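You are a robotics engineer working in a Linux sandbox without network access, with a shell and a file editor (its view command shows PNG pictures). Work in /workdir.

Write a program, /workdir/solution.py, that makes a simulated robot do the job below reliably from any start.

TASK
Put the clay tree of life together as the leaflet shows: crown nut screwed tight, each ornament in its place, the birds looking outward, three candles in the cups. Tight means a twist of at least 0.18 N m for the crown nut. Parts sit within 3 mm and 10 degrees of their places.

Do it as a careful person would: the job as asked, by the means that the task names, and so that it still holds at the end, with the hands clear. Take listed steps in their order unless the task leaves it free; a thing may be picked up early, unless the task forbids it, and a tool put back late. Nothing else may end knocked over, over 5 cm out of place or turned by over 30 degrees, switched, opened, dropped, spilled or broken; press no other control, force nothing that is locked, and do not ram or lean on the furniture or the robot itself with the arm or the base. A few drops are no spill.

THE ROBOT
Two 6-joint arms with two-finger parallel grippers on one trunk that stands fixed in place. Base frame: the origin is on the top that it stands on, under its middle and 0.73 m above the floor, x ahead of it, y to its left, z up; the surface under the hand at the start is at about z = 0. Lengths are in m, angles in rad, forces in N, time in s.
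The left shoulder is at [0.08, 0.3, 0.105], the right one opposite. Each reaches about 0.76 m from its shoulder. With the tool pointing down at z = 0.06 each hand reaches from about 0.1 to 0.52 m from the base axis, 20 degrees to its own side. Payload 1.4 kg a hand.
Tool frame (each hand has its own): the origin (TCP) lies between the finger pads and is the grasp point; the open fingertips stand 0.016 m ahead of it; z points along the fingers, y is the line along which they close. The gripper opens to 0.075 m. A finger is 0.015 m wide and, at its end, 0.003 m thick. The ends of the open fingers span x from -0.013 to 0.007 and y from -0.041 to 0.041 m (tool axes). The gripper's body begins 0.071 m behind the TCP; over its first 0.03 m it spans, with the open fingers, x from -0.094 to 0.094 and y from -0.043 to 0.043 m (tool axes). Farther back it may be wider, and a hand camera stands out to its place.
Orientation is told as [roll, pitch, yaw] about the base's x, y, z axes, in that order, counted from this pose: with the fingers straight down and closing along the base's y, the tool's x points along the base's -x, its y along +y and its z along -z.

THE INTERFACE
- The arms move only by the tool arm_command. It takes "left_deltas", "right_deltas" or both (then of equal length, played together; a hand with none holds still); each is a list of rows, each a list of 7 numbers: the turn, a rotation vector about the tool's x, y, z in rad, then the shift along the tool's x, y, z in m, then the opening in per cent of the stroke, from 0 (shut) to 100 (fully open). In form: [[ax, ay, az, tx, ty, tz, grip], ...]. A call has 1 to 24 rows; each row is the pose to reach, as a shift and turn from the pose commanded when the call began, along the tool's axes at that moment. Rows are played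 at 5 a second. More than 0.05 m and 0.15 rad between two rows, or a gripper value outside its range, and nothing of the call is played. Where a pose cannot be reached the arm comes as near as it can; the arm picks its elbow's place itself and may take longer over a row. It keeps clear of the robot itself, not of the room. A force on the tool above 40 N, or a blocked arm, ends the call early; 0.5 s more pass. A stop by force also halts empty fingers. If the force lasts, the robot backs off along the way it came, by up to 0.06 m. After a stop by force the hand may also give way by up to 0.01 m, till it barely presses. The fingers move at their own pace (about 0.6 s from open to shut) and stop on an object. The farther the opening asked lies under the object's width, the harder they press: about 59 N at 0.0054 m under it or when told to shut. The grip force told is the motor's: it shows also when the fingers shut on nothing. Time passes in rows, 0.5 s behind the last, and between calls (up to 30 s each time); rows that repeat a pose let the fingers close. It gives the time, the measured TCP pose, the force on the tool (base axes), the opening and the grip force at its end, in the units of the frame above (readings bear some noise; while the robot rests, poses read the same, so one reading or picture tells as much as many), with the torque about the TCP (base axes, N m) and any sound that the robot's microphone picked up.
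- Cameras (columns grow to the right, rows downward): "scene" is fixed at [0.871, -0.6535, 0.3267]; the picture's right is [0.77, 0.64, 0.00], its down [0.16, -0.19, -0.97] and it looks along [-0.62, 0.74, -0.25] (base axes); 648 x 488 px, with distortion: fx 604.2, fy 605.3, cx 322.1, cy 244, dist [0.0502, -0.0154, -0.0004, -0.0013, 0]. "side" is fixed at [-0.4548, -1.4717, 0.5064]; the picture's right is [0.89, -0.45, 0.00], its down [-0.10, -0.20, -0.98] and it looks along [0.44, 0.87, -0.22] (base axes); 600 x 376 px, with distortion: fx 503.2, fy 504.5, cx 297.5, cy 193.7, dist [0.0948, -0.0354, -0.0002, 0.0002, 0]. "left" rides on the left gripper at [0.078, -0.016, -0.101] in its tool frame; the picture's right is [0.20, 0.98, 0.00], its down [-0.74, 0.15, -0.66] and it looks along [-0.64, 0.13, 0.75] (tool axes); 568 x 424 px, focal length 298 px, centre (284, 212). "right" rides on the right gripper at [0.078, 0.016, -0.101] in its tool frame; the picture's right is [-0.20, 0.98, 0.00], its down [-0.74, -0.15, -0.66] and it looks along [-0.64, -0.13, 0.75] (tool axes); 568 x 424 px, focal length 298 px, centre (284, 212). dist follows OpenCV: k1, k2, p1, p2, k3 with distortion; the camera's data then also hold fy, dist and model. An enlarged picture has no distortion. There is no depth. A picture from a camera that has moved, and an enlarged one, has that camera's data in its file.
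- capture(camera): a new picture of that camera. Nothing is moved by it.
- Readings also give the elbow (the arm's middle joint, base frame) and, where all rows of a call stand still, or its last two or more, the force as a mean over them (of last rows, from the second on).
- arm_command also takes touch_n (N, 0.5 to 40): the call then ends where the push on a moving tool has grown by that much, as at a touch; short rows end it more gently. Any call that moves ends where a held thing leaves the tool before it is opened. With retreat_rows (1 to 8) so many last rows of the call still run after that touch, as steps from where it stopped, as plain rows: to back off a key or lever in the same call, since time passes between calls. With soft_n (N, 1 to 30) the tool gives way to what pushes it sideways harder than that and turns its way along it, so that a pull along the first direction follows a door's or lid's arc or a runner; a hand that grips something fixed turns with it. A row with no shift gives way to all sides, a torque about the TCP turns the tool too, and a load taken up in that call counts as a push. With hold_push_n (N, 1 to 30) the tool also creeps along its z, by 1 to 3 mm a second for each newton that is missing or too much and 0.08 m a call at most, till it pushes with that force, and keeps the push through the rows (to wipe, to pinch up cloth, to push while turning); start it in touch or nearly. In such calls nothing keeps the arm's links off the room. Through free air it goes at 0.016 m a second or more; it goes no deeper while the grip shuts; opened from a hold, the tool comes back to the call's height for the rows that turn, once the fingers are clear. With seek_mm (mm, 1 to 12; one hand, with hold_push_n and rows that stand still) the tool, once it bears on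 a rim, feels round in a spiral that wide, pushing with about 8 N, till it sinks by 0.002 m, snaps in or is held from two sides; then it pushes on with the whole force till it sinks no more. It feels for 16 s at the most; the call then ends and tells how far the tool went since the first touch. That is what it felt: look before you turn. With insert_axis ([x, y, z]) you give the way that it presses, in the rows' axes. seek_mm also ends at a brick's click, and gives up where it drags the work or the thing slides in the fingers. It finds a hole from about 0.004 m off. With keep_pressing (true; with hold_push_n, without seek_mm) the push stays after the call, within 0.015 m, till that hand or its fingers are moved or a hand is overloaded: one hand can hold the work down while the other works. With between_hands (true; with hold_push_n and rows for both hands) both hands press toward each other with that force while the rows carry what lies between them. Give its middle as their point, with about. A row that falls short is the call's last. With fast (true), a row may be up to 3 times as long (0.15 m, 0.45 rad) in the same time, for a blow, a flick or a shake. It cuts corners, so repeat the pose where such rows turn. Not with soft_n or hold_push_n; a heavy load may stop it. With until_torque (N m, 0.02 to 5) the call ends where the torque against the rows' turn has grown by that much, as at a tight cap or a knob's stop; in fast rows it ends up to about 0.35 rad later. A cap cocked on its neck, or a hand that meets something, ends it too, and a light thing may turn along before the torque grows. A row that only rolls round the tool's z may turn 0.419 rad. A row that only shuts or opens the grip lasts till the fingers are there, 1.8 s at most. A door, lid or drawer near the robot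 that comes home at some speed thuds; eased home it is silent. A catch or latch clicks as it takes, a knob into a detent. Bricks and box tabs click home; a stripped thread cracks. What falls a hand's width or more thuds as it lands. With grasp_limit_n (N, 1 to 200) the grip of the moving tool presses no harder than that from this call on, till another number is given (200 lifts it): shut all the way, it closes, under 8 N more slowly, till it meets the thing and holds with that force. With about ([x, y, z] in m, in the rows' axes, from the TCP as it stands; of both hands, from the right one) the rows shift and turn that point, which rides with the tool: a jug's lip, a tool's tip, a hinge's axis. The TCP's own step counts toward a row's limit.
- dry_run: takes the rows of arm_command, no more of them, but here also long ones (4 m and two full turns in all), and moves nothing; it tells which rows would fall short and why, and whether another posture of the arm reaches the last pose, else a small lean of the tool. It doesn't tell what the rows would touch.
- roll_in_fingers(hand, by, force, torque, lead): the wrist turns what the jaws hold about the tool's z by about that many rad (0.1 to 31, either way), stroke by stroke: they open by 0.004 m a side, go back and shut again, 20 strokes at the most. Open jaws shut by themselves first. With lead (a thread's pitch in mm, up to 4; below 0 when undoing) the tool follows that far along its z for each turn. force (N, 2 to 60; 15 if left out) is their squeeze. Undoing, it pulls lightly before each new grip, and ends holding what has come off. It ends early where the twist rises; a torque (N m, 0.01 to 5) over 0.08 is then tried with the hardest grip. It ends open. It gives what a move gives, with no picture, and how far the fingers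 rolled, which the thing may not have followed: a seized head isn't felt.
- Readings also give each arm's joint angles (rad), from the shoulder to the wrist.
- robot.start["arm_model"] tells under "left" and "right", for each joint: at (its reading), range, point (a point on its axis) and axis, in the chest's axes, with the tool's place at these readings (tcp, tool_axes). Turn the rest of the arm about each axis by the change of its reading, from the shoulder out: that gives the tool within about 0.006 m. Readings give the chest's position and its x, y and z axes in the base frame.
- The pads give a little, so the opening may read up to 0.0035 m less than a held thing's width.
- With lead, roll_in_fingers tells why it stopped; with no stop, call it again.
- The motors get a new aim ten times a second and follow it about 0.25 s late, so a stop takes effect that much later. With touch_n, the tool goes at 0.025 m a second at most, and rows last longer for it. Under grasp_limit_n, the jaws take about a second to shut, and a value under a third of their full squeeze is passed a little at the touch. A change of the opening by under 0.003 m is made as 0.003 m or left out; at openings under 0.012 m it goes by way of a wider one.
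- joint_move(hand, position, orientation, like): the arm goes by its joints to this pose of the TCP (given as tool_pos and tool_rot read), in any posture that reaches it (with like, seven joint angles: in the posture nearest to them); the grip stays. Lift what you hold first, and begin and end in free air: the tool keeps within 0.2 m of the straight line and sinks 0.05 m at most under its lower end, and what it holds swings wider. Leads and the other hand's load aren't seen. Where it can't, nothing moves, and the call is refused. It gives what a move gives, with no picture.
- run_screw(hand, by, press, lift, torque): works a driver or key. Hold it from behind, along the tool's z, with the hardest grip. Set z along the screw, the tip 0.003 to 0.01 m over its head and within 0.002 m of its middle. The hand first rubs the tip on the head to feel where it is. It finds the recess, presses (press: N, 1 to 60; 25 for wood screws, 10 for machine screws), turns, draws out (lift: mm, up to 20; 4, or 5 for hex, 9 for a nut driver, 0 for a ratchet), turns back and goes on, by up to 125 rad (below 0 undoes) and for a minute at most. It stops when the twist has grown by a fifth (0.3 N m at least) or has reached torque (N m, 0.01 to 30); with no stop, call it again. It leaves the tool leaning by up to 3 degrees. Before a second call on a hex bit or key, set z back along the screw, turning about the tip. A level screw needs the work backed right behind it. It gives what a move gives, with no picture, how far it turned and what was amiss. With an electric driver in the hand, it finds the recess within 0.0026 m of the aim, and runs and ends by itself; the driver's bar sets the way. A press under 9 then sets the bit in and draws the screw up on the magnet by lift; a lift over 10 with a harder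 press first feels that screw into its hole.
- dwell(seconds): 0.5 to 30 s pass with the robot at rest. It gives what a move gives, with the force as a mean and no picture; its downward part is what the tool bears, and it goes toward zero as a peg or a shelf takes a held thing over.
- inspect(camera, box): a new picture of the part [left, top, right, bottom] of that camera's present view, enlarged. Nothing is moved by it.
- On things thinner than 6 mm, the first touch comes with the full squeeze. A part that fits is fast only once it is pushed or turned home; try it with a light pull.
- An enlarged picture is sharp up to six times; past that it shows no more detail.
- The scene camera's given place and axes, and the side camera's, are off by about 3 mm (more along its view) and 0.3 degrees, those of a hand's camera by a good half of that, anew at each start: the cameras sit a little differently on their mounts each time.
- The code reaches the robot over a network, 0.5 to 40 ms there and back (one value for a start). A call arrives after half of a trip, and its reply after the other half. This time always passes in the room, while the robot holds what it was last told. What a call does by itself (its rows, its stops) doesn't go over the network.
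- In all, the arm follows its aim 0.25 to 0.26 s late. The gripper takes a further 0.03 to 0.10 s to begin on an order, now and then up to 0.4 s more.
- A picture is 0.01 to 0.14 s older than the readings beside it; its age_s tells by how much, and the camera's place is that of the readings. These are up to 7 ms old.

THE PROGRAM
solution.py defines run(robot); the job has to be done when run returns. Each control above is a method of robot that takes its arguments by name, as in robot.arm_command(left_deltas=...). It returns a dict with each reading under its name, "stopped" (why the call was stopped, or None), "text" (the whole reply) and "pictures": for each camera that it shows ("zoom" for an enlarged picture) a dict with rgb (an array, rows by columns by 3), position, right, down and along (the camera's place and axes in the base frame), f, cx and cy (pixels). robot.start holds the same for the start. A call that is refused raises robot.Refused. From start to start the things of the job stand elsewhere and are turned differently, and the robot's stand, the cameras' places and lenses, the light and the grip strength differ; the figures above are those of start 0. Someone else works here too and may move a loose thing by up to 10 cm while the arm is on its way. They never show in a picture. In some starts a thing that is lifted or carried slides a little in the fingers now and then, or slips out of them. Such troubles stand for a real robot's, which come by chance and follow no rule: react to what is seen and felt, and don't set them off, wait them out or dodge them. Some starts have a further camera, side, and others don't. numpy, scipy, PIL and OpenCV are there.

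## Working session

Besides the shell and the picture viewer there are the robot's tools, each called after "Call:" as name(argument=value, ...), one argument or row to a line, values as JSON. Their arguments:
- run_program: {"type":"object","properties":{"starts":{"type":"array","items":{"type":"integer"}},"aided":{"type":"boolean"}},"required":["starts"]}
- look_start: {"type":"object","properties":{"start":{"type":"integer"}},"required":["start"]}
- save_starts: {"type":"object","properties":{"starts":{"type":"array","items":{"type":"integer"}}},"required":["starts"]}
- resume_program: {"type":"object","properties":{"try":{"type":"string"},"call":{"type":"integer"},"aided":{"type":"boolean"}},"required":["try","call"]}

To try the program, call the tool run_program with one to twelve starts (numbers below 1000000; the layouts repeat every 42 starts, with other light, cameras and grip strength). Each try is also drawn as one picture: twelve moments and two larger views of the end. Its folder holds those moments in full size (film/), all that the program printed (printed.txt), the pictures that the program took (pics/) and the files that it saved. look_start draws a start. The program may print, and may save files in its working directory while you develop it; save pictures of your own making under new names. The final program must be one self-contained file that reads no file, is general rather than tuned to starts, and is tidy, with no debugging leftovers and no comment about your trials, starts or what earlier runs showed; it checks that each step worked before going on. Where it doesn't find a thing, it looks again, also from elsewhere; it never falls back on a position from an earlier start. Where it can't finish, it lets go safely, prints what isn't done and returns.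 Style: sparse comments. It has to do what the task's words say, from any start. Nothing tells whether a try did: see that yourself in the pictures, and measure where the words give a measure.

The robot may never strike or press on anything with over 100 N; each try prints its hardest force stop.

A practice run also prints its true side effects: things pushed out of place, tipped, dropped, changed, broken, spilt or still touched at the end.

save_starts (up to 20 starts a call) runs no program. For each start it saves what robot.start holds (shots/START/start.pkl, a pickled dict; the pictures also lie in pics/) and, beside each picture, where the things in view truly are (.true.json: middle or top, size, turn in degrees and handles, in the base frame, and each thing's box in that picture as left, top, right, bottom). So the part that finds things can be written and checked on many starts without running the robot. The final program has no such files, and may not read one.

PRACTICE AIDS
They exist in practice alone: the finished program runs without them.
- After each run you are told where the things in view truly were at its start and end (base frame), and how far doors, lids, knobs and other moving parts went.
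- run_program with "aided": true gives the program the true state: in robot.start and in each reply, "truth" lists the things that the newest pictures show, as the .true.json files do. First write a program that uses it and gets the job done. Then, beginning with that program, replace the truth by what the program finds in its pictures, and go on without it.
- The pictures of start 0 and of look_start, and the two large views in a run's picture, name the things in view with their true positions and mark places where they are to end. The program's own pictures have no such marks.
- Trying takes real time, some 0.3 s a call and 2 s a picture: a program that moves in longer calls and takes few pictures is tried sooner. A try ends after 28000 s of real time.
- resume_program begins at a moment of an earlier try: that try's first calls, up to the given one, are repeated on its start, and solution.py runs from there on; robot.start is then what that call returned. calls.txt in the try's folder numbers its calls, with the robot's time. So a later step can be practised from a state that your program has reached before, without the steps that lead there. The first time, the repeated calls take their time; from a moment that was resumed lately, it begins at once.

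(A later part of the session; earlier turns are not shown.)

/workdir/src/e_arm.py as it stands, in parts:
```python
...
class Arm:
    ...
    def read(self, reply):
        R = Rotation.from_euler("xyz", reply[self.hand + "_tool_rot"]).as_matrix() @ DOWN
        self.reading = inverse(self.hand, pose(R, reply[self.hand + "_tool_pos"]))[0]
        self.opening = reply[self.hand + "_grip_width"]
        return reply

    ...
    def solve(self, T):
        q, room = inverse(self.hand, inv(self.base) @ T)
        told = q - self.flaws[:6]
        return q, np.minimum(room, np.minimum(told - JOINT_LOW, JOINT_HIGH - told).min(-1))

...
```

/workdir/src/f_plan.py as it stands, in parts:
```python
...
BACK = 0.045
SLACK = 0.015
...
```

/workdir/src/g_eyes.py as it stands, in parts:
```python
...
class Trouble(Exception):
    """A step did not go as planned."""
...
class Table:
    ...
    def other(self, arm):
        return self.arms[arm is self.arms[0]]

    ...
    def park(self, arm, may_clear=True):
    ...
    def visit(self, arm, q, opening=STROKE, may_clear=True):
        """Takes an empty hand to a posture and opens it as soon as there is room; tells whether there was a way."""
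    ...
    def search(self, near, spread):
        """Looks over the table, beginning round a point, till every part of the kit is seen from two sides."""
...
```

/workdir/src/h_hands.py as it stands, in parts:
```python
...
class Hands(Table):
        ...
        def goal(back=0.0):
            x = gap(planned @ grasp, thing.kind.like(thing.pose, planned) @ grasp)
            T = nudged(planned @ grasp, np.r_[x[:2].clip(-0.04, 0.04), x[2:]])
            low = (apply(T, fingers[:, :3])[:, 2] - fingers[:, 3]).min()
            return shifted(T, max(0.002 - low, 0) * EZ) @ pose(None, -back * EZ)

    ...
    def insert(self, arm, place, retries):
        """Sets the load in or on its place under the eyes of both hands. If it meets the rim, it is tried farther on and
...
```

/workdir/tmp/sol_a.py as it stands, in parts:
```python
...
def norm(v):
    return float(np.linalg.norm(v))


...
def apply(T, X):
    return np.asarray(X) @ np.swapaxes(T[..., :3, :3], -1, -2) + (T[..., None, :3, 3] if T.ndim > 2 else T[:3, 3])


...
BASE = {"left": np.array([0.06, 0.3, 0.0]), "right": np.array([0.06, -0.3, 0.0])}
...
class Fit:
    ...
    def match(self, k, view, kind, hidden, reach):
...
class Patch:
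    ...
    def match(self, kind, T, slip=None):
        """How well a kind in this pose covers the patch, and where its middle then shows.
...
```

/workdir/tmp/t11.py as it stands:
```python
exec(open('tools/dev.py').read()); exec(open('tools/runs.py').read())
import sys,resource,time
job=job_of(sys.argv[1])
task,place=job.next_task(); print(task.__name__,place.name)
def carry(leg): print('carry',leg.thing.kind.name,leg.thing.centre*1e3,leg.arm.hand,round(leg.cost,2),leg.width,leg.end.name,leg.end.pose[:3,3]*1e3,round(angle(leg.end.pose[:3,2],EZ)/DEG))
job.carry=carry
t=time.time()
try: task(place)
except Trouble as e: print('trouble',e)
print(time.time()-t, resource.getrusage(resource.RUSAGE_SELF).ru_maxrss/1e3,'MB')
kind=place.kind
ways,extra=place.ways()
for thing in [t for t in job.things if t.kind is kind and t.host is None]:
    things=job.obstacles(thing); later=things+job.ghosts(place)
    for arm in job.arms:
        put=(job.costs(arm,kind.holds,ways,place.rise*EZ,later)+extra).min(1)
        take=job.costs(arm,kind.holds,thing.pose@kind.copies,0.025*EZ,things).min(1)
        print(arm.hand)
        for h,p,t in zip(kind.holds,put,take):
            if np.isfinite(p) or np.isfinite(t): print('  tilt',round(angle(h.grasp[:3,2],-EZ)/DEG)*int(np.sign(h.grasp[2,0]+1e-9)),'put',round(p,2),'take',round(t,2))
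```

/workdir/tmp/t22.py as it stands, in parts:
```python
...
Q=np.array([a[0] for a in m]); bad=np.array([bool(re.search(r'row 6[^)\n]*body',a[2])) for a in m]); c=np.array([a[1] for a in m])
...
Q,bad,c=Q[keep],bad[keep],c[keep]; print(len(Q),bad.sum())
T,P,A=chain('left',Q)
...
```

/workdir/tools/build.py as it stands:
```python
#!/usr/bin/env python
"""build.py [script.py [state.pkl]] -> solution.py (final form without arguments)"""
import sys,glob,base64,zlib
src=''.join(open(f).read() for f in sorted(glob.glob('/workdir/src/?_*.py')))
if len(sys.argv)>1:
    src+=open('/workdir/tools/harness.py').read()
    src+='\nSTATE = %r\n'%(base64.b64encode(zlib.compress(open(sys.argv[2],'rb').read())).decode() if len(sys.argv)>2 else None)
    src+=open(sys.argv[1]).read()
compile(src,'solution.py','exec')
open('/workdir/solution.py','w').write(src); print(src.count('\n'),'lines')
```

```bash
cd /workdir && python - <<'E'
import sys; sys.path.insert(0,'tools'); from ed import sub
sub('g','''        if not whole:
            raise Trouble("the arm was stopped")
''','''        if not whole:
            arm.mishaps.append(arm.q)
            raise Trouble("the arm was stopped")
''')
sub('h','''        """Brings the open fingers round a thing and yields the tool's pose; unless they take it, they then back off."""''',
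'''        """Brings the open fingers round a thing and yields the tool's pose; unless they take it, they then back off.
        The posture counts as a mishap till all has gone well."""''')
sub('h','''        self.park(self.other(arm))
        if not self.visit(arm, arm.solve(goal(BACK))[0], width + SLACK):''','''        self.park(self.other(arm))
        arm.mishaps.append(arm.solve(goal())[0])
        if not self.visit(arm, arm.solve(goal(BACK))[0], width + SLACK):''')
sub('h','''            yield goal()
        finally:''','''            yield goal()
            arm.mishaps.pop()
        finally:''')
sub('i','''            self.failures = troubles[place]
''','''            self.failures = troubles[place]
            for arm in self.arms:
                arm.mishaps = arm.mishaps if self.failures else []
''')
E
python tools/build.py tmp/empty.py; ls runs/036_start62/state_02* runs/036_start158/state_01* runs/036_start158/state_04*; for f in runs/036_start62/state_0258* runs/036_start158/state_0181* runs/036_start158/state_0461*; do python tmp/t11.py $f | head -3; done
```

```text
2629 lines
runs/036_start158/state_0128_fill_foot.pkl
runs/036_start158/state_0128_stand_foot_foot.pkl
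runs/036_start158/state_0148_fill_front_left_pomegranate.pkl
runs/036_start158/state_0148_stand_foot_foot.pkl
runs/036_start158/state_0181_fill_front_right_pomegranate.pkl
runs/036_start158/state_0193_recover_front_right_pomegranate.pkl
runs/036_start158/state_0430_fill_pink_flower.pkl
runs/036_start158/state_0461_fill_orange_flower.pkl
runs/036_start158/state_0471_recover_orange_flower.pkl
runs/036_start158/state_0480_fill_orange_flower.pkl
runs/036_start62/state_0226_fill_back_left_cactus.pkl
runs/036_start62/state_0258_fill_back_right_cactus.pkl
runs/036_start62/state_0269_recover_back_right_cactus.pkl
runs/036_start62/state_0278_fill_back_right_cactus.pkl
runs/036_start62/state_0289_recover_back_right_cactus.pkl
runs/036_start62/state_0298_fill_back_right_cactus.pkl
fill back right cactus
carry cactus [114.53 391.58  27.1 ] left 3.38 0.0245 back right cactus [291.31 -39.03  21.6 ] 0
0.3293275833129883 292.756 MB
fill front right pomegranate
carry pomegranate [165.64 278.    22.03] left 7.14 0.028 front right pomegranate [ 267.9 -150.6   21.6] 0
3.456564426422119 292.708 MB
fill orange flower
carry orange flower [ 65.17 165.59  17.7 ] right 6.29 0.029500000000000002 orange flower [ 330.16 -176.91   69.  ] 0
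1.163139820098877 292.856 MB
```

```bash
cd /workdir && cat > tmp/t24.py <<'E'
exec(open('tmp/t22.py').read().split('def parts')[0])
def parts(x):
    X=np.abs(apply(T,np.array([[x[0],0,x[1]],[x[2],0,x[3]],[x[12],0,x[13]]]))-BASE['left'])
    box=np.linalg.norm(np.maximum(X-x[7:10],0),axis=-1)-[x[10],x[11],x[14]]
    return np.hstack([np.hypot(np.hypot(X[...,0],X[...,1]),np.maximum(X[...,2]-x[4],0))-[x[5],x[6],x[15]],box])
def dist(x): return parts(x).min(1)
def loss(x): return np.log1p(np.exp(np.clip(np.where(bad,1,-1)*dist(x)/0.002,-30,6))).sum()
for seed in (0,1):
    r=differential_evolution(loss,[(-.08,.0),(-.1,-.02),(.03,.12),(-.14,-.06),(0,.2),(.05,.2),(.03,.2),(0,.1),(0,.15),(0,.15),(0,.1),(0,.1),(-.04,.04),(-.06,.03),(0,.1),(0.03,.2)],seed=seed,maxiter=500,tol=1e-4)
    d=dist(r.x); print((r.x*1e3).round(),r.fun,'missed',(bad&(d>0)).sum(),'false',(~bad&(d<0)).sum(),np.bincount(parts(r.x).argmin(1)[bad]))
for k in np.flatnonzero(bad&(d>0.004))[:10]: print(Q[k].round(2),round(d[k],3),round(c[k],3),(T[k,:3,3]).round(3),(apply(T[k],[.084,-.017,-.109])-BASE['left']).round(3))
E
python tmp/t24.py
```

```text
653 124
[-62. -50.  72. -61. 100. 130.  71.  16. 131.  80.  13.   0. -26. -52.  47. 130.] 129.4168433375682 missed 23 false 18 [29 14 45  0  0 36]
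[-44. -37.  74. -63. 100. 132.  71.   0.  77.  64.  73.   2. -19. -60.  94. 126.] 138.94665594213217 missed 28 false 19 [45 14 23  3  0 39]
[ 0.94 -0.2   2.33  1.25  0.05  0.38] 0.009 0.013 [0.13 0.39 0.06] [0.09 0.02 0.18]
[ 1.52  0.12  2.16  1.38 -0.3  -1.39] 0.016 0.028 [0.07 0.45 0.04] [-0.09  0.17  0.13]
[ 0.23  0.21  2.35  1.33  0.4  -0.46] 0.005 0.006 [0.12 0.4  0.06] [0.08 0.08 0.19]
[ 0.48 -0.48  2.53  1.1   0.01 -1.03] 0.005 0.022 [0.15 0.39 0.04] [0.01 0.12 0.15]
[1.06 0.29 2.19 1.41 0.03 0.49] 0.007 0.002 [0.12 0.38 0.05] [0.13 0.07 0.17]
[-1.32 -0.71  2.63  0.87 -0.07 -1.7 ] 0.014 0.022 [0.14 0.12 0.05] [ 0.16 -0.11  0.15]
[-1.02 -0.53  2.49  1.1  -0.47 -1.87] 0.013 0.029 [0.12 0.14 0.06] [ 0.16 -0.1   0.11]
[ 0.73 -0.38  2.42  1.18  0.42 -0.57] 0.01 0.033 [0.08 0.44 0.08] [-0.02  0.08  0.2 ]
[-0.22  0.01  2.25  1.47 -0.04  0.7 ] 0.005 0.012 [0.14 0.25 0.08] [ 0.08 -0.12  0.2 ]
[-0.58 -0.24  2.41  1.15  0.35 -0.22] 0.014 0.002 [0.19 0.29 0.06] [0.05 0.   0.17]
```

```bash
cd /workdir && cat > tmp/t25.py <<'E'
import re,glob,sys
for f in sorted(glob.glob(sys.argv[1])):
    L=open(f).read().split('\n'); out=[]
    i=[k for k,l in enumerate(L) if l.startswith('SCREW')]
    if not i: continue
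    for l in L[i[-1]+1:]:
        if re.match('[A-Z]',l): break
        m=re.search(r'swivel (-?\d+) .*F \[(.*?)\] T \[(.*?)\]',l)
        if m: out.append('%s/%.0f'%(m[3].split(',')[2].strip(),float(m[2].split(',')[2])))
        elif 'pinch' in l and float(l.split()[-1])>30: out.append('H')
    print(f.split('/')[1][4:],' '.join(out[-11:]))
E
python tmp/t25.py 'runs/036_*/log.txt';python tmp/t25.py 'runs/031_*/log.txt'; sed -n '/^SCREW/,/^FILL teal/p' runs/036_start53/log.txt | grep "dots\|swivel\|pinch\|thread" | tail -16 | cut -c1-140
```

```text
start158 0.05/1 0.05/2 0.1/-1 0.17/4 0.2/5 0.1/1 H 0.33/4 0.35/1 0.51/3 0.47/1
start47 0.05/0 0.04/1 0.09/1 0.14/0 0.06/2 H 0.19/10 0.26/7 0.41/7 0.49/6 0.51/4
start48 0.05/-2 0.06/-2 0.12/-1 0.21/1 0.18/0 H 0.19/4 H 0.33/5 0.45/4 0.41/1
start53 0.05/2 0.04/2 0.1/3 0.14/5 0.21/5 0.16/1 H 0.47/7 0.55/5 0.54/4 0.51/4
start59 0.06/2 0.04/2 0.07/2 0.1/6 0.16/4 0.21/4 0.14/2 H 0.44/5 0.13/1 0.46/2
start61 0.04/7 0.07/9 0.05/9 0.08/7 0.08/7 0.17/2 H 0.29/8 0.35/5 0.44/2 0.39/2
start62 0.06/3 0.05/2 0.09/-0 0.12/1 0.12/0 0.19/1 H 0.29/6 0.35/4 0.38/4 0.45/3
start72 0.07/1 0.02/0 0.09/0 0.14/4 0.2/5 0.19/1 H 0.37/4 0.49/5 0.39/1 0.36/2
start83 0.04/5 0.09/6 0.1/6 0.13/5 0.23/10 0.22/3 H 0.39/8 0.5/4 0.54/3 0.47/3
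start100 0.06/0 0.06/1 0.09/-2 0.08/-0 0.13/-1 0.11/4 H 0.28/9 0.36/9 0.42/5 0.53/3
start52 0.06/2 0.08/3 0.09/1 0.14/1 0.13/2 H 0.19/7 0.33/6 0.46/5 0.46/2 0.42/0
start60 0.05/0 0.05/0 0.06/0 0.13/-1 0.15/4 H 0.15/6 0.31/6 0.36/7 0.5/3 0.52/2
start68 0.08/1 0.16/0 0.12/1 H 0.28/5 0.39/7 0.07/3 0.27/4 H 0.29/4 0.37/4
start73 0.05/-2 0.09/-2 H 0.14/3 0.23/4 0.16/1 H 0.16/5 0.29/2 0.43/2 0.52/4
start82 0.04/-0 0.06/0 0.03/-1 0.07/0 0.1/3 H 0.17/6 0.39/6 0.51/5 0.45/5 0.49/4
start88 0.01/3 0.04/0 0.07/1 0.1/2 0.18/2 0.16/-0 0.28/5 H 0.45/11 0.52/5 0.48/4
start93 0.03/2 0.07/0 0.09/0 0.12/2 0.16/0 0.18/-0 0.17/3 H 0.3/4 0.38/4 0.4/2
    dots 0.149 -13.2 tree -105.1 [301.1 -51. ]
    swivel -12 off [-0.7  2.   3.3] F [0.3, -1.2, 4.7] T [-0.01, -0.11, 0.14] z 164.2
    dots 0.114 12.5 tree -105.1 [300.2 -51.6]
    swivel -24 off [-0.2  1.8  2.8] F [0.3, -1.2, 5.0] T [-0.06, -0.13, 0.21] z 163.8
    dots 0.12 1.5 tree -105.4 [300.3 -50.4]
    swivel -36 off [1.  3.7 3.4] F [1.3, 0.9, 1.3] T [-0.04, 0.03, 0.16] z 164.4
    dots 0.122 -2.7 tree -105.7 [299.9 -50.9]
    pinch 30.0 -> 28.9 54.7
    swivel -48 off [0.7 3.7 5.5] F [0.6, -1.0, 6.7] T [-0.09, 0.14, 0.47] z 163.5
    dots 0.107 -11.8 tree -106.9 [298.9 -50.2]
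    swivel -60 off [2.2 4.8 5.8] F [2.0, -0.2, 4.9] T [-0.1, 0.01, 0.55] z 163.7
    dots 0.113 -17.1 tree -112.6 [299.  -48.5]
    swivel -72 off [3.5 5.9 5.7] F [0.5, -0.2, 4.4] T [-0.09, 0.0, 0.54] z 163.6
    dots 0.12 -17.7 tree -124.0 [299.7 -47. ]
    swivel -84 off [4.1 4.4 5.7] F [0.5, -0.2, 4.0] T [-0.28, -0.04, 0.51] z 163.7
    dots 0.11 -17.9 tree -135.6 [299.6 -47. ]
```

Call:
run_program(
  starts=[64,65,69,70,78,81,108,86,79],
)

```text
start 64: the program ran to its end; ended at 1257 s after 906 calls; force stops 0; side effects: none; picture: runs/037_start64/film.png
truly, at the start (base frame, m): tree foot middle [0.252, -0.098, 0.075], turned 91.0 degrees; long bough middle [0.477, 0.209, 0.031], turned -89.0 degrees; trunk bead middle [0.385, -0.182, 0.018], turned 98.0 degrees; short bough middle [0.511, -0.402, 0.021], turned -131.0 degrees; clay cactus middle [0.097, 0.119, 0.026], turned 162.0 degrees; clay pomegranate middle [0.417, 0.261, 0.02], turned 76.0 degrees; clay flower middle [0.534, 0.207, 0.016], turned -145.0 degrees; clay bird middle [0.219, 0.387, 0.007], turned -159.0 degrees; clay bird middle [0.238, 0.364, 0.007], turned -38.0 degrees; clay flower middle [0.372, -0.026, 0.016], turned 81.0 degrees; clay cactus middle [0.371, -0.238, 0.026], turned -139.0 degrees; clay pomegranate middle [0.386, 0.057, 0.02], turned -164.0 degrees; purple candle middle [0.296, -0.526, 0.034], turned -144.0 degrees; purple candle middle [0.435, -0.139, 0.034], turned 169.0 degrees; purple candle middle [0.162, -0.341, 0.034], turned 49.0 degrees; crown nut middle [0.296, -0.414, 0.017], turned 172.0 degrees
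truly, at the end (base frame, m): tree foot middle [0.26, -0.025, 0.075], turned 61.0 degrees; long bough middle [0.26, -0.025, 0.081], turned -119.0 degrees; trunk bead middle [0.259, -0.025, 0.094], turned 73.0 degrees; short bough middle [0.26, -0.025, 0.133], turned -120.0 degrees; clay cactus middle [0.279, -0.077, 0.047], turned 151.0 degrees; clay pomegranate middle [0.207, -0.037, 0.041], turned -68.0 degrees; clay flower middle [0.217, -0.104, 0.085], turned 122.0 degrees; clay bird middle [0.284, 0.017, 0.163], turned 61.0 degrees; clay bird middle [0.236, -0.067, 0.163], turned -120.0 degrees; clay flower middle [0.303, 0.054, 0.085], turned 17.0 degrees; clay cactus middle [0.313, -0.014, 0.047], turned 136.0 degrees; clay pomegranate middle [0.242, 0.026, 0.041], turned 138.0 degrees; purple candle middle [0.325, 0.093, 0.122], turned -63.0 degrees; purple candle middle [0.26, -0.026, 0.19], turned -152.0 degrees; purple candle middle [0.195, -0.144, 0.122], turned -65.0 degrees; crown nut middle [0.26, -0.025, 0.155], turned -143.0 degrees
bead: the bead is not where it was
The tree of life is put together.
[call 906 t 1257 real 1823] pics 375

start 65: the program ran to its end; ended at 650 s after 417 calls; force stops 0; side effects: none; picture: runs/037_start65/film.png
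truly, at the start (base frame, m): tree foot middle [0.311, -0.156, 0.075], turned -81.0 degrees; long bough middle [0.46, -0.085, 0.031], turned 100.0 degrees; trunk bead middle [0.42, -0.402, 0.018], turned 90.0 degrees; short bough middle [0.546, -0.472, 0.021], turned 145.0 degrees; clay cactus middle [0.192, -0.216, 0.026], turned -74.0 degrees; clay pomegranate middle [0.219, 0.084, 0.02], turned 0.0 degrees; clay flower middle [0.118, 0.009, 0.016], turned 118.0 degrees; clay bird middle [0.394, -0.363, 0.007], turned 47.0 degrees; clay bird middle [0.485, 0.11, 0.007], turned -39.0 degrees; clay flower middle [0.127, 0.152, 0.016], turned -156.0 degrees; clay cactus middle [0.449, 0.097, 0.026], turned -79.0 degrees; clay pomegranate middle [0.139, -0.29, 0.02], turned -103.0 degrees; purple candle middle [0.298, -0.292, 0.034], turned -3.0 degrees; purple candle middle [0.471, -0.266, 0.034], turned -53.0 degrees; purple candle middle [0.308, -0.342, 0.034], turned 152.0 degrees; crown nut middle [0.084, -0.133, 0.017], turned 15.0 degrees
truly, at the end (base frame, m): tree foot middle [0.356, -0.139, 0.075], turned -103.0 degrees; long bough middle [0.46, -0.085, 0.031], turned 100.0 degrees; trunk bead middle [0.42, -0.402, 0.018], turned 90.0 degrees; short bough middle [0.546, -0.472, 0.021], turned 145.0 degrees; clay cactus middle [0.192, -0.216, 0.026], turned -74.0 degrees; clay pomegranate middle [0.325, -0.095, 0.041], turned 37.0 degrees; clay flower middle [0.118, 0.009, 0.016], turned 118.0 degrees; clay bird middle [0.394, -0.363, 0.007], turned 47.0 degrees; clay bird middle [0.485, 0.11, 0.007], turned -39.0 degrees; clay flower middle [0.127, 0.152, 0.016], turned -156.0 degrees; clay cactus middle [0.449, 0.097, 0.026], turned -79.0 degrees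; clay pomegranate middle [0.139, -0.29, 0.02], turned -103.0 degrees; purple candle middle [0.298, -0.292, 0.034], turned -3.0 degrees; purple candle middle [0.471, -0.266, 0.034], turned -53.0 degrees; purple candle middle [0.308, -0.342, 0.034], turned 152.0 degrees; crown nut middle [0.084, -0.133, 0.017], turned 15.0 degrees
front right pomegranate: the pomegranate cannot be reached
front right pomegranate: the pomegranate cannot be reached
front right pomegranate: the pomegranate cannot be reached
front right pomegranate: the pomegranate cannot be reached
front right pomegranate: the pomegranate cannot be reached
front right pomegranate: the pomegranate cannot be reached
front right pomegranate: the pomegranate cannot be reached
front right pomegranate: the pomegranate cannot be reached
front right pomegranate: the pomegranate cannot be reached
front right pomegranate: the pomegranate cannot be reached
front right pomegranate: the pomegranate cannot be reached
front right pomegranate: the pomegranate cannot be reached
front right pomegranate: the pomegranate cannot be reached
Not done: front right pomegranate, back left cactus, back right cactus, long bough, pink flower, orange flower, bead, short bough, crown nut, teal bird, yellow bird, top candle, left candle, right candle, tightening the crown nut
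[call 417 t 650 real 671] pics 200

start 69: the program ran to its end; ended at 1442 s after 1084 calls; force stops 0; side effects: none; picture: runs/037_start69/film.png
truly, at the start (base frame, m): tree foot middle [0.43, -0.186, 0.075], turned -89.0 degrees; long bough middle [0.484, 0.167, 0.031], turned 80.0 degrees; trunk bead middle [0.215, -0.16, 0.018], turned -68.0 degrees; short bough middle [0.45, -0.471, 0.021], turned 81.0 degrees; clay cactus middle [0.426, -0.023, 0.026], turned -128.0 degrees; clay pomegranate middle [0.151, -0.144, 0.02], turned -6.0 degrees; clay flower middle [0.162, 0.086, 0.016], turned -132.0 degrees; clay bird middle [0.139, 0.151, 0.007], turned 139.0 degrees; clay bird middle [0.212, 0.242, 0.007], turned -144.0 degrees; clay flower middle [0.352, 0.241, 0.016], turned 106.0 degrees; clay cactus middle [0.605, -0.002, 0.026], turned 143.0 degrees; clay pomegranate middle [0.173, -0.262, 0.02], turned -83.0 degrees; purple candle middle [0.3, -0.202, 0.034], turned 154.0 degrees; purple candle middle [0.398, -0.331, 0.034], turned 147.0 degrees; purple candle middle [0.318, -0.613, 0.034], turned 81.0 degrees; crown nut middle [0.245, -0.355, 0.017], turned 115.0 degrees
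truly, at the end (base frame, m): tree foot middle [0.354, -0.141, 0.075], turned -121.0 degrees; long bough middle [0.354, -0.141, 0.081], turned 60.0 degrees; trunk bead middle [0.353, -0.141, 0.094], turned -65.0 degrees; short bough middle [0.354, -0.141, 0.133], turned -121.0 degrees; clay cactus middle [0.408, -0.131, 0.047], turned 179.0 degrees; clay pomegranate middle [0.337, -0.089, 0.041], turned 84.0 degrees; clay flower middle [0.309, -0.219, 0.085], turned 148.0 degrees; clay bird middle [0.38, -0.1, 0.163], turned 59.0 degrees; clay bird middle [0.328, -0.182, 0.163], turned -123.0 degrees; clay flower middle [0.399, -0.064, 0.085], turned 14.0 degrees; clay cactus middle [0.371, -0.193, 0.047], turned -166.0 degrees; clay pomegranate middle [0.3, -0.151, 0.041], turned 102.0 degrees; purple candle middle [0.354, -0.141, 0.19], turned 147.0 degrees; purple candle middle [0.422, -0.025, 0.122], turned 130.0 degrees; purple candle middle [0.286, -0.258, 0.122], turned 141.0 degrees; crown nut middle [0.354, -0.141, 0.155], turned 147.0 degrees
The tree of life is put together.
[call 1084 t 1442 real 2038] pics 439

start 70: the program ran to its end; ended at 1476 s after 1088 calls; force stops 0; side effects: none; picture: runs/037_start70/film.png
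truly, at the start (base frame, m): tree foot middle [0.406, 0.073, 0.075], turned -10.0 degrees; long bough middle [0.46, 0.365, 0.031], turned -91.0 degrees; trunk bead middle [0.191, 0.046, 0.018], turned -138.0 degrees; short bough middle [0.161, -0.043, 0.021], turned 161.0 degrees; clay cactus middle [0.388, 0.537, 0.026], turned 168.0 degrees; clay pomegranate middle [0.147, 0.323, 0.02], turned -133.0 degrees; clay flower middle [0.156, 0.477, 0.016], turned -24.0 degrees; clay bird middle [0.551, 0.477, 0.007], turned -68.0 degrees; clay bird middle [0.126, 0.241, 0.007], turned -1.0 degrees; clay flower middle [0.204, 0.185, 0.016], turned 101.0 degrees; clay cactus middle [0.174, 0.135, 0.026], turned -173.0 degrees; clay pomegranate middle [0.319, 0.533, 0.02], turned 56.0 degrees; purple candle middle [0.46, -0.099, 0.034], turned -156.0 degrees; purple candle middle [0.359, -0.084, 0.034], turned 76.0 degrees; purple candle middle [0.448, -0.176, 0.034], turned -75.0 degrees; crown nut middle [0.21, -0.196, 0.017], turned -156.0 degrees
truly, at the end (base frame, m): tree foot middle [0.301, 0.071, 0.075], turned -173.0 degrees; long bough middle [0.302, 0.071, 0.081], turned 2.0 degrees; trunk bead middle [0.301, 0.072, 0.094], turned -128.0 degrees; short bough middle [0.302, 0.072, 0.133], turned -174.0 degrees; clay cactus middle [0.271, 0.026, 0.047], turned 22.0 degrees; clay pomegranate middle [0.261, 0.107, 0.041], turned -56.0 degrees; clay flower middle [0.211, 0.067, 0.085], turned 79.0 degrees; clay bird middle [0.35, 0.077, 0.163], turned 8.0 degrees; clay bird middle [0.254, 0.066, 0.163], turned -175.0 degrees; clay flower middle [0.392, 0.074, 0.085], turned 33.0 degrees; clay cactus middle [0.342, 0.035, 0.047], turned -98.0 degrees; clay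 pomegranate middle [0.332, 0.116, 0.041], turned -70.0 degrees; purple candle middle [0.436, 0.076, 0.122], turned 157.0 degrees; purple candle middle [0.302, 0.071, 0.19], turned 94.0 degrees; purple candle middle [0.167, 0.065, 0.122], turned -61.0 degrees; crown nut middle [0.301, 0.071, 0.155], turned 102.0 degrees
The tree of life is put together.
[call 1088 t 1476 real 2321] pics 466

start 78: the program ran to its end; ended at 1674 s after 1124 calls; force stops 0; side effects: none; picture: runs/037_start78/film.png
truly, at the start (base frame, m): tree foot middle [0.418, 0.113, 0.075], turned -163.0 degrees; long bough middle [0.542, 0.452, 0.031], turned 34.0 degrees; trunk bead middle [0.13, 0.152, 0.018], turned -104.0 degrees; short bough middle [0.452, -0.07, 0.021], turned 131.0 degrees; clay cactus middle [0.118, 0.411, 0.026], turned 43.0 degrees; clay pomegranate middle [0.483, 0.31, 0.02], turned -168.0 degrees; clay flower middle [0.291, 0.082, 0.016], turned 106.0 degrees; clay bird middle [0.423, 0.291, 0.007], turned 146.0 degrees; clay bird middle [0.194, 0.388, 0.007], turned 41.0 degrees; clay flower middle [0.35, 0.529, 0.016], turned -122.0 degrees; clay cactus middle [0.15, 0.239, 0.026], turned 111.0 degrees; clay pomegranate middle [0.155, 0.35, 0.02], turned -38.0 degrees; purple candle middle [0.19, -0.055, 0.034], turned 117.0 degrees; purple candle middle [0.399, -0.223, 0.034], turned -141.0 degrees; purple candle middle [0.185, -0.222, 0.034], turned -178.0 degrees; crown nut middle [0.361, -0.024, 0.017], turned 48.0 degrees
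truly, at the end (base frame, m): tree foot middle [0.217, -0.01, 0.075], turned 87.0 degrees; long bough middle [0.216, -0.01, 0.081], turned -93.0 degrees; trunk bead middle [0.217, -0.011, 0.094], turned -153.0 degrees; short bough middle [0.216, -0.01, 0.133], turned 85.0 degrees; clay cactus middle [0.259, 0.023, 0.047], turned 72.0 degrees; clay pomegranate middle [0.174, -0.044, 0.041], turned -32.0 degrees; clay flower middle [0.212, -0.1, 0.085], turned -125.0 degrees; clay bird middle [0.221, 0.038, 0.163], turned 85.0 degrees; clay bird middle [0.213, -0.058, 0.163], turned -95.0 degrees; clay flower middle [0.221, 0.08, 0.085], turned 87.0 degrees; clay cactus middle [0.255, -0.048, 0.047], turned 87.0 degrees; clay pomegranate middle [0.178, 0.028, 0.041], turned -58.0 degrees; purple candle middle [0.217, -0.01, 0.19], turned 144.0 degrees; purple candle middle [0.21, -0.145, 0.122], turned -104.0 degrees; purple candle middle [0.223, 0.125, 0.122], turned 174.0 degrees; crown nut middle [0.217, -0.01, 0.155], turned 7.0 degrees
front left pomegranate: the front left pomegranate is not seen on its seat
yellow bird: the yellow bird is not where it was
The tree of life is put together.
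[call 1124 t 1674 real 2213] pics 462

start 81: the program ran to its end; ended at 1353 s after 953 calls; force stops 0; side effects: none; picture: runs/037_start81/film.png
truly, at the start (base frame, m): tree foot middle [0.249, 0.088, 0.075], turned -78.0 degrees; long bough middle [0.494, 0.296, 0.031], turned -88.0 degrees; trunk bead middle [0.152, -0.077, 0.018], turned -163.0 degrees; short bough middle [0.457, -0.123, 0.021], turned -4.0 degrees; clay cactus middle [0.461, 0.524, 0.026], turned -130.0 degrees; clay pomegranate middle [0.436, 0.463, 0.02], turned -5.0 degrees; clay flower middle [0.196, 0.432, 0.016], turned 7.0 degrees; clay bird middle [0.411, 0.407, 0.007], turned -108.0 degrees; clay bird middle [0.544, 0.463, 0.007], turned 66.0 degrees; clay flower middle [0.204, 0.246, 0.016], turned 90.0 degrees; clay cactus middle [0.426, 0.016, 0.026], turned 11.0 degrees; clay pomegranate middle [0.477, 0.057, 0.02], turned -169.0 degrees; purple candle middle [0.43, 0.111, 0.034], turned -156.0 degrees; purple candle middle [0.409, 0.07, 0.034], turned 100.0 degrees; purple candle middle [0.171, -0.028, 0.034], turned 158.0 degrees; crown nut middle [0.452, -0.275, 0.017], turned -4.0 degrees
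truly, at the end (base frame, m): tree foot middle [0.297, 0.003, 0.075], turned -99.0 degrees; long bough middle [0.297, 0.003, 0.081], turned -97.0 degrees; trunk bead middle [0.296, 0.002, 0.094], turned -179.0 degrees; short bough middle [0.296, 0.002, 0.133], turned -100.0 degrees; clay cactus middle [0.332, -0.039, 0.047], turned 170.0 degrees; clay pomegranate middle [0.251, -0.027, 0.041], turned -103.0 degrees; clay flower middle [0.287, -0.086, 0.085], turned -67.0 degrees; clay bird middle [0.305, 0.05, 0.163], turned 81.0 degrees; clay bird middle [0.289, -0.046, 0.163], turned -100.0 degrees; clay flower middle [0.308, 0.092, 0.085], turned -37.0 degrees; clay cactus middle [0.342, 0.032, 0.047], turned 80.0 degrees; clay pomegranate middle [0.262, 0.044, 0.041], turned -178.0 degrees; purple candle middle [0.313, 0.137, 0.122], turned -122.0 degrees; purple candle middle [0.281, -0.132, 0.122], turned 47.0 degrees; purple candle middle [0.296, 0.003, 0.19], turned -175.0 degrees; crown nut middle [0.297, 0.003, 0.155], turned 2.0 degrees
The tree of life is put together.
[call 953 t 1353 real 1983] pics 405

start 108: the program ran to its end; ended at 1310 s after 882 calls; force stops 0; side effects: none; picture: runs/037_start108/film.png
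truly, at the start (base frame, m): tree foot middle [0.186, -0.05, 0.075], turned 19.0 degrees; long bough middle [0.491, 0.308, 0.031], turned -91.0 degrees; trunk bead middle [0.471, -0.229, 0.018], turned 81.0 degrees; short bough middle [0.376, -0.071, 0.021], turned 100.0 degrees; clay cactus middle [0.563, 0.348, 0.026], turned 154.0 degrees; clay pomegranate middle [0.184, 0.226, 0.02], turned 136.0 degrees; clay flower middle [0.435, 0.397, 0.016], turned -96.0 degrees; clay bird middle [0.334, 0.423, 0.007], turned 121.0 degrees; clay bird middle [0.338, 0.359, 0.031], turned -90.0 degrees; clay flower middle [0.432, 0.301, 0.016], turned -161.0 degrees; clay cactus middle [0.145, 0.087, 0.026], turned 163.0 degrees; clay pomegranate middle [0.177, 0.454, 0.02], turned -164.0 degrees; purple candle middle [0.579, -0.257, 0.034], turned -141.0 degrees; purple candle middle [0.411, -0.291, 0.034], turned -139.0 degrees; purple candle middle [0.48, -0.063, 0.034], turned 173.0 degrees; crown nut middle [0.414, -0.236, 0.017], turned -145.0 degrees
truly, at the end (base frame, m): tree foot middle [0.235, 0.056, 0.075], turned 48.0 degrees; long bough middle [0.235, 0.057, 0.081], turned 49.0 degrees; trunk bead middle [0.234, 0.057, 0.094], turned 101.0 degrees; short bough middle [0.235, 0.057, 0.133], turned 47.0 degrees; clay cactus middle [0.241, 0.003, 0.047], turned 18.0 degrees; clay pomegranate middle [0.229, 0.111, 0.041], turned -89.0 degrees; clay flower middle [0.176, -0.01, 0.085], turned 108.0 degrees; clay bird middle [0.268, 0.092, 0.163], turned 48.0 degrees; clay bird middle [0.202, 0.021, 0.163], turned -133.0 degrees; clay flower middle [0.294, 0.124, 0.085], turned 78.0 degrees; clay cactus middle [0.289, 0.055, 0.047], turned 18.0 degrees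; clay pomegranate middle [0.181, 0.058, 0.041], turned -46.0 degrees; purple candle middle [0.146, -0.045, 0.122], turned -58.0 degrees; purple candle middle [0.323, 0.159, 0.122], turned -91.0 degrees; purple candle middle [0.235, 0.057, 0.19], turned 150.0 degrees; crown nut middle [0.235, 0.056, 0.155], turned -89.0 degrees
The tree of life is put together.
[call 882 t 1310 real 1919] pics 364

start 86: the program ran to its end; ended at 1499 s after 1019 calls; force stops 0; side effects: none; picture: runs/037_start86/film.png
truly, at the start (base frame, m): tree foot middle [0.324, 0.071, 0.075], turned -80.0 degrees; long bough middle [0.431, 0.378, 0.031], turned -85.0 degrees; trunk bead middle [0.189, -0.1, 0.018], turned 126.0 degrees; short bough middle [0.476, 0.081, 0.021], turned -63.0 degrees; clay cactus middle [0.125, 0.397, 0.026], turned -94.0 degrees; clay pomegranate middle [0.378, 0.568, 0.02], turned 40.0 degrees; clay flower middle [0.228, 0.496, 0.016], turned 147.0 degrees; clay bird middle [0.179, 0.307, 0.007], turned -139.0 degrees; clay bird middle [0.231, 0.183, 0.007], turned 5.0 degrees; clay flower middle [0.175, 0.441, 0.016], turned 91.0 degrees; clay cactus middle [0.19, 0.21, 0.012], turned -75.0 degrees; clay pomegranate middle [0.18, -0.01, 0.02], turned -145.0 degrees; purple candle middle [0.112, -0.131, 0.034], turned 147.0 degrees; purple candle middle [0.438, -0.053, 0.034], turned 62.0 degrees; purple candle middle [0.414, -0.222, 0.034], turned 141.0 degrees; crown nut middle [0.14, 0.175, 0.017], turned -132.0 degrees
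truly, at the end (base frame, m): tree foot middle [0.326, 0.073, 0.075], turned -109.0 degrees; long bough middle [0.326, 0.073, 0.081], turned 72.0 degrees; trunk bead middle [0.325, 0.073, 0.094], turned 117.0 degrees; short bough middle [0.325, 0.073, 0.133], turned -109.0 degrees; clay cactus middle [0.376, 0.094, 0.047], turned -35.0 degrees; clay pomegranate middle [0.276, 0.051, 0.041], turned -121.0 degrees; clay flower middle [0.299, -0.013, 0.085], turned 12.0 degrees; clay bird middle [0.341, 0.119, 0.163], turned 71.0 degrees; clay bird middle [0.31, 0.027, 0.163], turned -109.0 degrees; clay flower middle [0.353, 0.159, 0.085], turned -111.0 degrees; clay cactus middle [0.353, 0.026, 0.047], turned 143.0 degrees; clay pomegranate middle [0.298, 0.12, 0.041], turned -146.0 degrees; purple candle middle [0.325, 0.073, 0.19], turned -152.0 degrees; purple candle middle [0.366, 0.202, 0.122], turned 135.0 degrees; purple candle middle [0.285, -0.056, 0.122], turned -166.0 degrees; crown nut middle [0.326, 0.073, 0.155], turned 137.0 degrees
pink flower: the pink flower is not where it was
The tree of life is put together.
[call 1019 t 1499 real 2282] pics 420

start 79: the program ran to its end; ended at 1667 s after 1142 calls; force stops 0; side effects: none; picture: runs/037_start79/film.png
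truly, at the start (base frame, m): tree foot middle [0.307, -0.191, 0.075], turned -88.0 degrees; long bough middle [0.481, 0.041, 0.031], turned -87.0 degrees; trunk bead middle [0.393, -0.315, 0.018], turned 177.0 degrees; short bough middle [0.439, -0.425, 0.021], turned -40.0 degrees; clay cactus middle [0.284, -0.077, 0.026], turned 1.0 degrees; clay pomegranate middle [0.421, 0.049, 0.019], turned -160.0 degrees; clay flower middle [0.113, 0.1, 0.016], turned 157.0 degrees; clay bird middle [0.454, -0.104, 0.007], turned 165.0 degrees; clay bird middle [0.183, 0.184, 0.007], turned -68.0 degrees; clay flower middle [0.405, 0.185, 0.016], turned -103.0 degrees; clay cactus middle [0.326, 0.239, 0.026], turned 144.0 degrees; clay pomegranate middle [0.159, -0.089, 0.02], turned -102.0 degrees; purple candle middle [0.133, -0.465, 0.034], turned 47.0 degrees; purple candle middle [0.153, -0.219, 0.009], turned 96.0 degrees; purple candle middle [0.199, -0.318, 0.034], turned -30.0 degrees; crown nut middle [0.246, -0.618, 0.017], turned -106.0 degrees
truly, at the end (base frame, m): tree foot middle [0.357, -0.141, 0.075], turned -124.0 degrees; long bough middle [0.357, -0.141, 0.081], turned -124.0 degrees; trunk bead middle [0.356, -0.14, 0.094], turned -171.0 degrees; short bough middle [0.357, -0.141, 0.133], turned 55.0 degrees; clay cactus middle [0.371, -0.194, 0.047], turned -17.0 degrees; clay pomegranate middle [0.304, -0.148, 0.041], turned -43.0 degrees; clay flower middle [0.307, -0.216, 0.085], turned 102.0 degrees; clay bird middle [0.385, -0.101, 0.163], turned 55.0 degrees; clay bird middle [0.329, -0.181, 0.163], turned -125.0 degrees; clay flower middle [0.407, -0.066, 0.085], turned -3.0 degrees; clay cactus middle [0.411, -0.134, 0.047], turned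 -33.0 degrees; clay pomegranate middle [0.343, -0.088, 0.041], turned -82.0 degrees; purple candle middle [0.357, -0.141, 0.19], turned 87.0 degrees; purple candle middle [0.281, -0.253, 0.122], turned 94.0 degrees; purple candle middle [0.432, -0.029, 0.122], turned 71.0 degrees; crown nut middle [0.357, -0.141, 0.155], turned -77.0 degrees
front right pomegranate: the pomegranate is not held so that it can be put down there
long bough: the long bough is not where it was
The tree of life is put together.
[call 1142 t 1667 real 2439] pics 474
```

```bash
cd /workdir && grep -n "^[A-Z]\|carry\|!!\|stand " runs/037_start65/log.txt | head -14 | cut -c1-170; ls runs/037_start65/state* | head -12 | tr '\n' ' '; python tmp/t11.py $(ls runs/037_start65/state*fill_front_right* | head -1); cat tmp/t14.py; sed -n '/^SCREW/,/^FILL teal/p' runs/037_start70/log.txt | grep "dots\|swivel\|pinch\|thread" | tail -42 | cut -c1-100 | grep -v "swivel -1[0-9][0-9]" | paste - - | cut -c1-170
```

```text
1:BEGIN foot [call 2 t 0 real 3]
94:STAND_FOOT foot [call 134 t 203 real 245]
95:  stand [ 298.9 -159.     0. ] -82 -> [ 348. -144.   -0.] -105
96:FILL foot [call 134 t 203 real 248]
97:  carry foot [ 298.9 -159.    74.5] tilt 0 right cost 0.61 w 9.000000000000002 in part 20 on table 20 -> foot [ 348. -144.   -0.] [call 134 t 203 real 248]
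110:STAND_FOOT foot [call 155 t 234 real 278]
126:FILL front left pomegranate [call 175 t 283 real 316]
127:  carry pomegranate [211.   81.4  22. ] tilt 0 right cost 1.21 w 28.0 in part 10 on table 10 -> front left pomegranate [313.7 -98.1  21.6] [call 175 t 283 real 317]
175:FILL front right pomegranate [call 218 t 319 real 367]
176:  !! TROUBLE NoWay the pomegranate cannot be reached ['_run_code', '<module>', 'run', 'work', 'fill'] [call 218 t 319 real 369]
177:RECOVER front right pomegranate [call 218 t 319 real 369]
186:FILL front right pomegranate [call 234 t 348 real 394]
187:  !! TROUBLE NoWay the pomegranate cannot be reached ['_run_code', '<module>', 'run', 'work', 'fill'] [call 234 t 348 real 395]
188:RECOVER front right pomegranate [call 234 t 348 real 395]
runs/037_start65/state_0002_begin_foot.pkl runs/037_start65/state_0134_fill_foot.pkl runs/037_start65/state_0134_stand_foot_foot.pkl runs/037_start65/state_0155_stand_foot_foot.pkl runs/037_start65/state_0175_fill_front_left_pomegranate.pkl runs/037_start65/state_0218_fill_front_right_pomegranate.pkl runs/037_start65/state_0218_recover_front_right_pomegranate.pkl runs/037_start65/state_0234_fill_front_right_pomegranate.pkl runs/037_start65/state_0234_recover_front_right_pomegranate.pkl runs/037_start65/state_0250_fill_front_right_pomegranate.pkl runs/037_start65/state_0250_recover_front_right_pomegranate.pkl runs/037_start65/state_0266_fill_front_right_pomegranate.pkl fill front right pomegranate
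trouble the pomegranate cannot be reached
1.6436257362365723 292.936 MB
exec(open('tools/dev.py').read()); exec(open('tools/runs.py').read())
job=job_of(sys.argv[1])
task,place=job.next_task(); print(place.name, job.foot.pose[:3,3], heading(job.foot.pose)/DEG)
kind=place.kind; ways,extra=place.ways()
for t in job.things: print(t.kind.name,t.centre*1e3, round(angle(t.pose[:3,2],EZ)/DEG), t.pose[2,:3], t.host is not None)
for t in job.fixtures: print(t.kind.name,t.centre*1e3)
thing=[t for t in job.things if t.kind is kind][0]
holds=kind.holds+kind.spare_holds(thing.pose); print(len(kind.holds),len(holds), job.exits(thing))
allt=job.obstacles(thing)
for arm in job.arms:
    print(arm.hand,'take',np.sort(job.costs(arm,holds,thing.pose@kind.copies,0.025*EZ,allt).min(1))[:6], 'put', np.sort(job.costs(arm,kind.holds,ways,place.rise*EZ,allt).min(1))[:6])
    for t in allt:
        c=job.costs(arm,holds,thing.pose@kind.copies,0.025*EZ,[u for u in allt if u is not t]).min(1)
        if np.isfinite(c).any(): print('  without',t.kind.name, t.pose[:3,3]*1e3, np.sort(c)[:4])
    print(' none', np.sort(job.costs(arm,holds,thing.pose@kind.copies,0.025*EZ,[]).min(1))[:6])
    dots 0.093 -6.8 tree -146.7 [298.   62.7]	    swivel -11 off [1.4 2.1 2.1] F [-1.2, -0.2, 5.0] T [-0.01, -0.01, 0.06] z 162.8
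    dots 0.1 -15.0 tree -146.2 [300.2  64.6]	    swivel -23 off [1.3 1.1 1.7] F [-0.1, -0.1, 2.1] T [-0.04, -0.01, 0.05] z 162.4
    dots 0.102 9.4 tree -145.9 [301.8  64.4]	    swivel -34 off [ 0.9 -0.   1.5] F [-0.1, -0.7, 2.2] T [-0.1, 0.05, 0.0] z 162.1
    dots 0.113 -0.7 tree -145.9 [301.  64.]	    swivel -45 off [ 0.4 -1.   1.2] F [1.4, -1.3, 1.8] T [-0.03, 0.06, 0.05] z 161.9
    dots 0.112 -11.0 tree -146.3 [300.1  64.3]	    swivel -57 off [ 0.  -1.7  1. ] F [1.3, -1.6, 2.1] T [-0.01, 0.08, 0.08] z 161.7
    dots 0.117 12.6 tree -146.3 [300.2  64.6]	    swivel -68 off [-1.1 -2.7  1.1] F [-0.7, 0.3, -0.3] T [-0.05, 0.04, 0.05] z 161.7
    dots 0.124 2.1 tree -146.3 [300.1  64.3]	    swivel -80 off [-2.1 -3.4  0.9] F [-1.1, -1.6, -0.2] T [-0.03, 0.06, 0.08] z 161.6
    dots 0.127 -9.5 tree -146.6 [300.2  64.2]	    swivel -91 off [-3.2 -3.8  1.1] F [-2.6, -0.3, -0.4] T [-0.08, -0.01, 0.07] z 161.8
    dots 0.145 12.6 tree -146.0 [300.1  64.9]	    dots 0.137 0.8 tree -146.0 [300.4  64.6]
    dots 0.148 -9.8 tree -147.4 [300.5  65.7]	    dots 0.149 16.6 tree -149.3 [301.8  67.2]
       thread_left crown nut 2 0.51 deg [-1.4  2.   0. ] mm [-4.5  1.5 -0.5] d426 c792	    thread left 0.0 [call 792 t 1079 real 1749]
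    pinch 30.0 -> 29.1 11.5	    dots 0.085 -16.5 tree -149.6 [299.4  66.7]
    swivel -11 off [0.4 2.5 2. ] F [-2.9, 1.1, 3.9] T [-0.02, 0.01, 0.02] z 162.7	    dots 0.095 14.4 tree -149.4 [300.5  68.1]
    pinch 30.0 -> 28.2 48.0	    swivel -23 off [0.2 1.9 4.2] F [-4.2, 0.6, 9.3] T [0.09, 0.06, 0.13] z 161.9
    dots 0.105 2.7 tree -149.4 [302.4  68.3]	    swivel -34 off [-0.1  0.6  4. ] F [-6.1, 2.1, 8.4] T [-0.05, -0.08, 0.18] z 161.7
    dots 0.113 -8.9 tree -149.3 [302.7  67.8]	    swivel -45 off [-0.3 -0.1  4.1] F [-4.8, 2.9, 7.2] T [-0.09, -0.1, 0.26] z 161.8
    dots 0.117 -16.6 tree -150.2 [301.2  68.2]	    swivel -57 off [ 2.7 -0.6  4.2] F [-3.3, 1.6, 3.9] T [-0.09, 0.08, 0.44] z 161.8
    dots 0.123 14.2 tree -155.0 [304.4  68.3]	    swivel -68 off [ 4.4 -2.8  4. ] F [-1.3, -0.3, 1.8] T [-0.05, 0.1, 0.54] z 161.6
    dots 0.127 10.8 tree -162.5 [307.1  66.9]	    swivel -80 off [ 4.3 -3.6  4.4] F [-1.7, 0.3, 2.4] T [-0.15, 0.07, 0.49] z 162.0
    dots 0.137 9.6 tree -172.9 [308.   66.3]	
```

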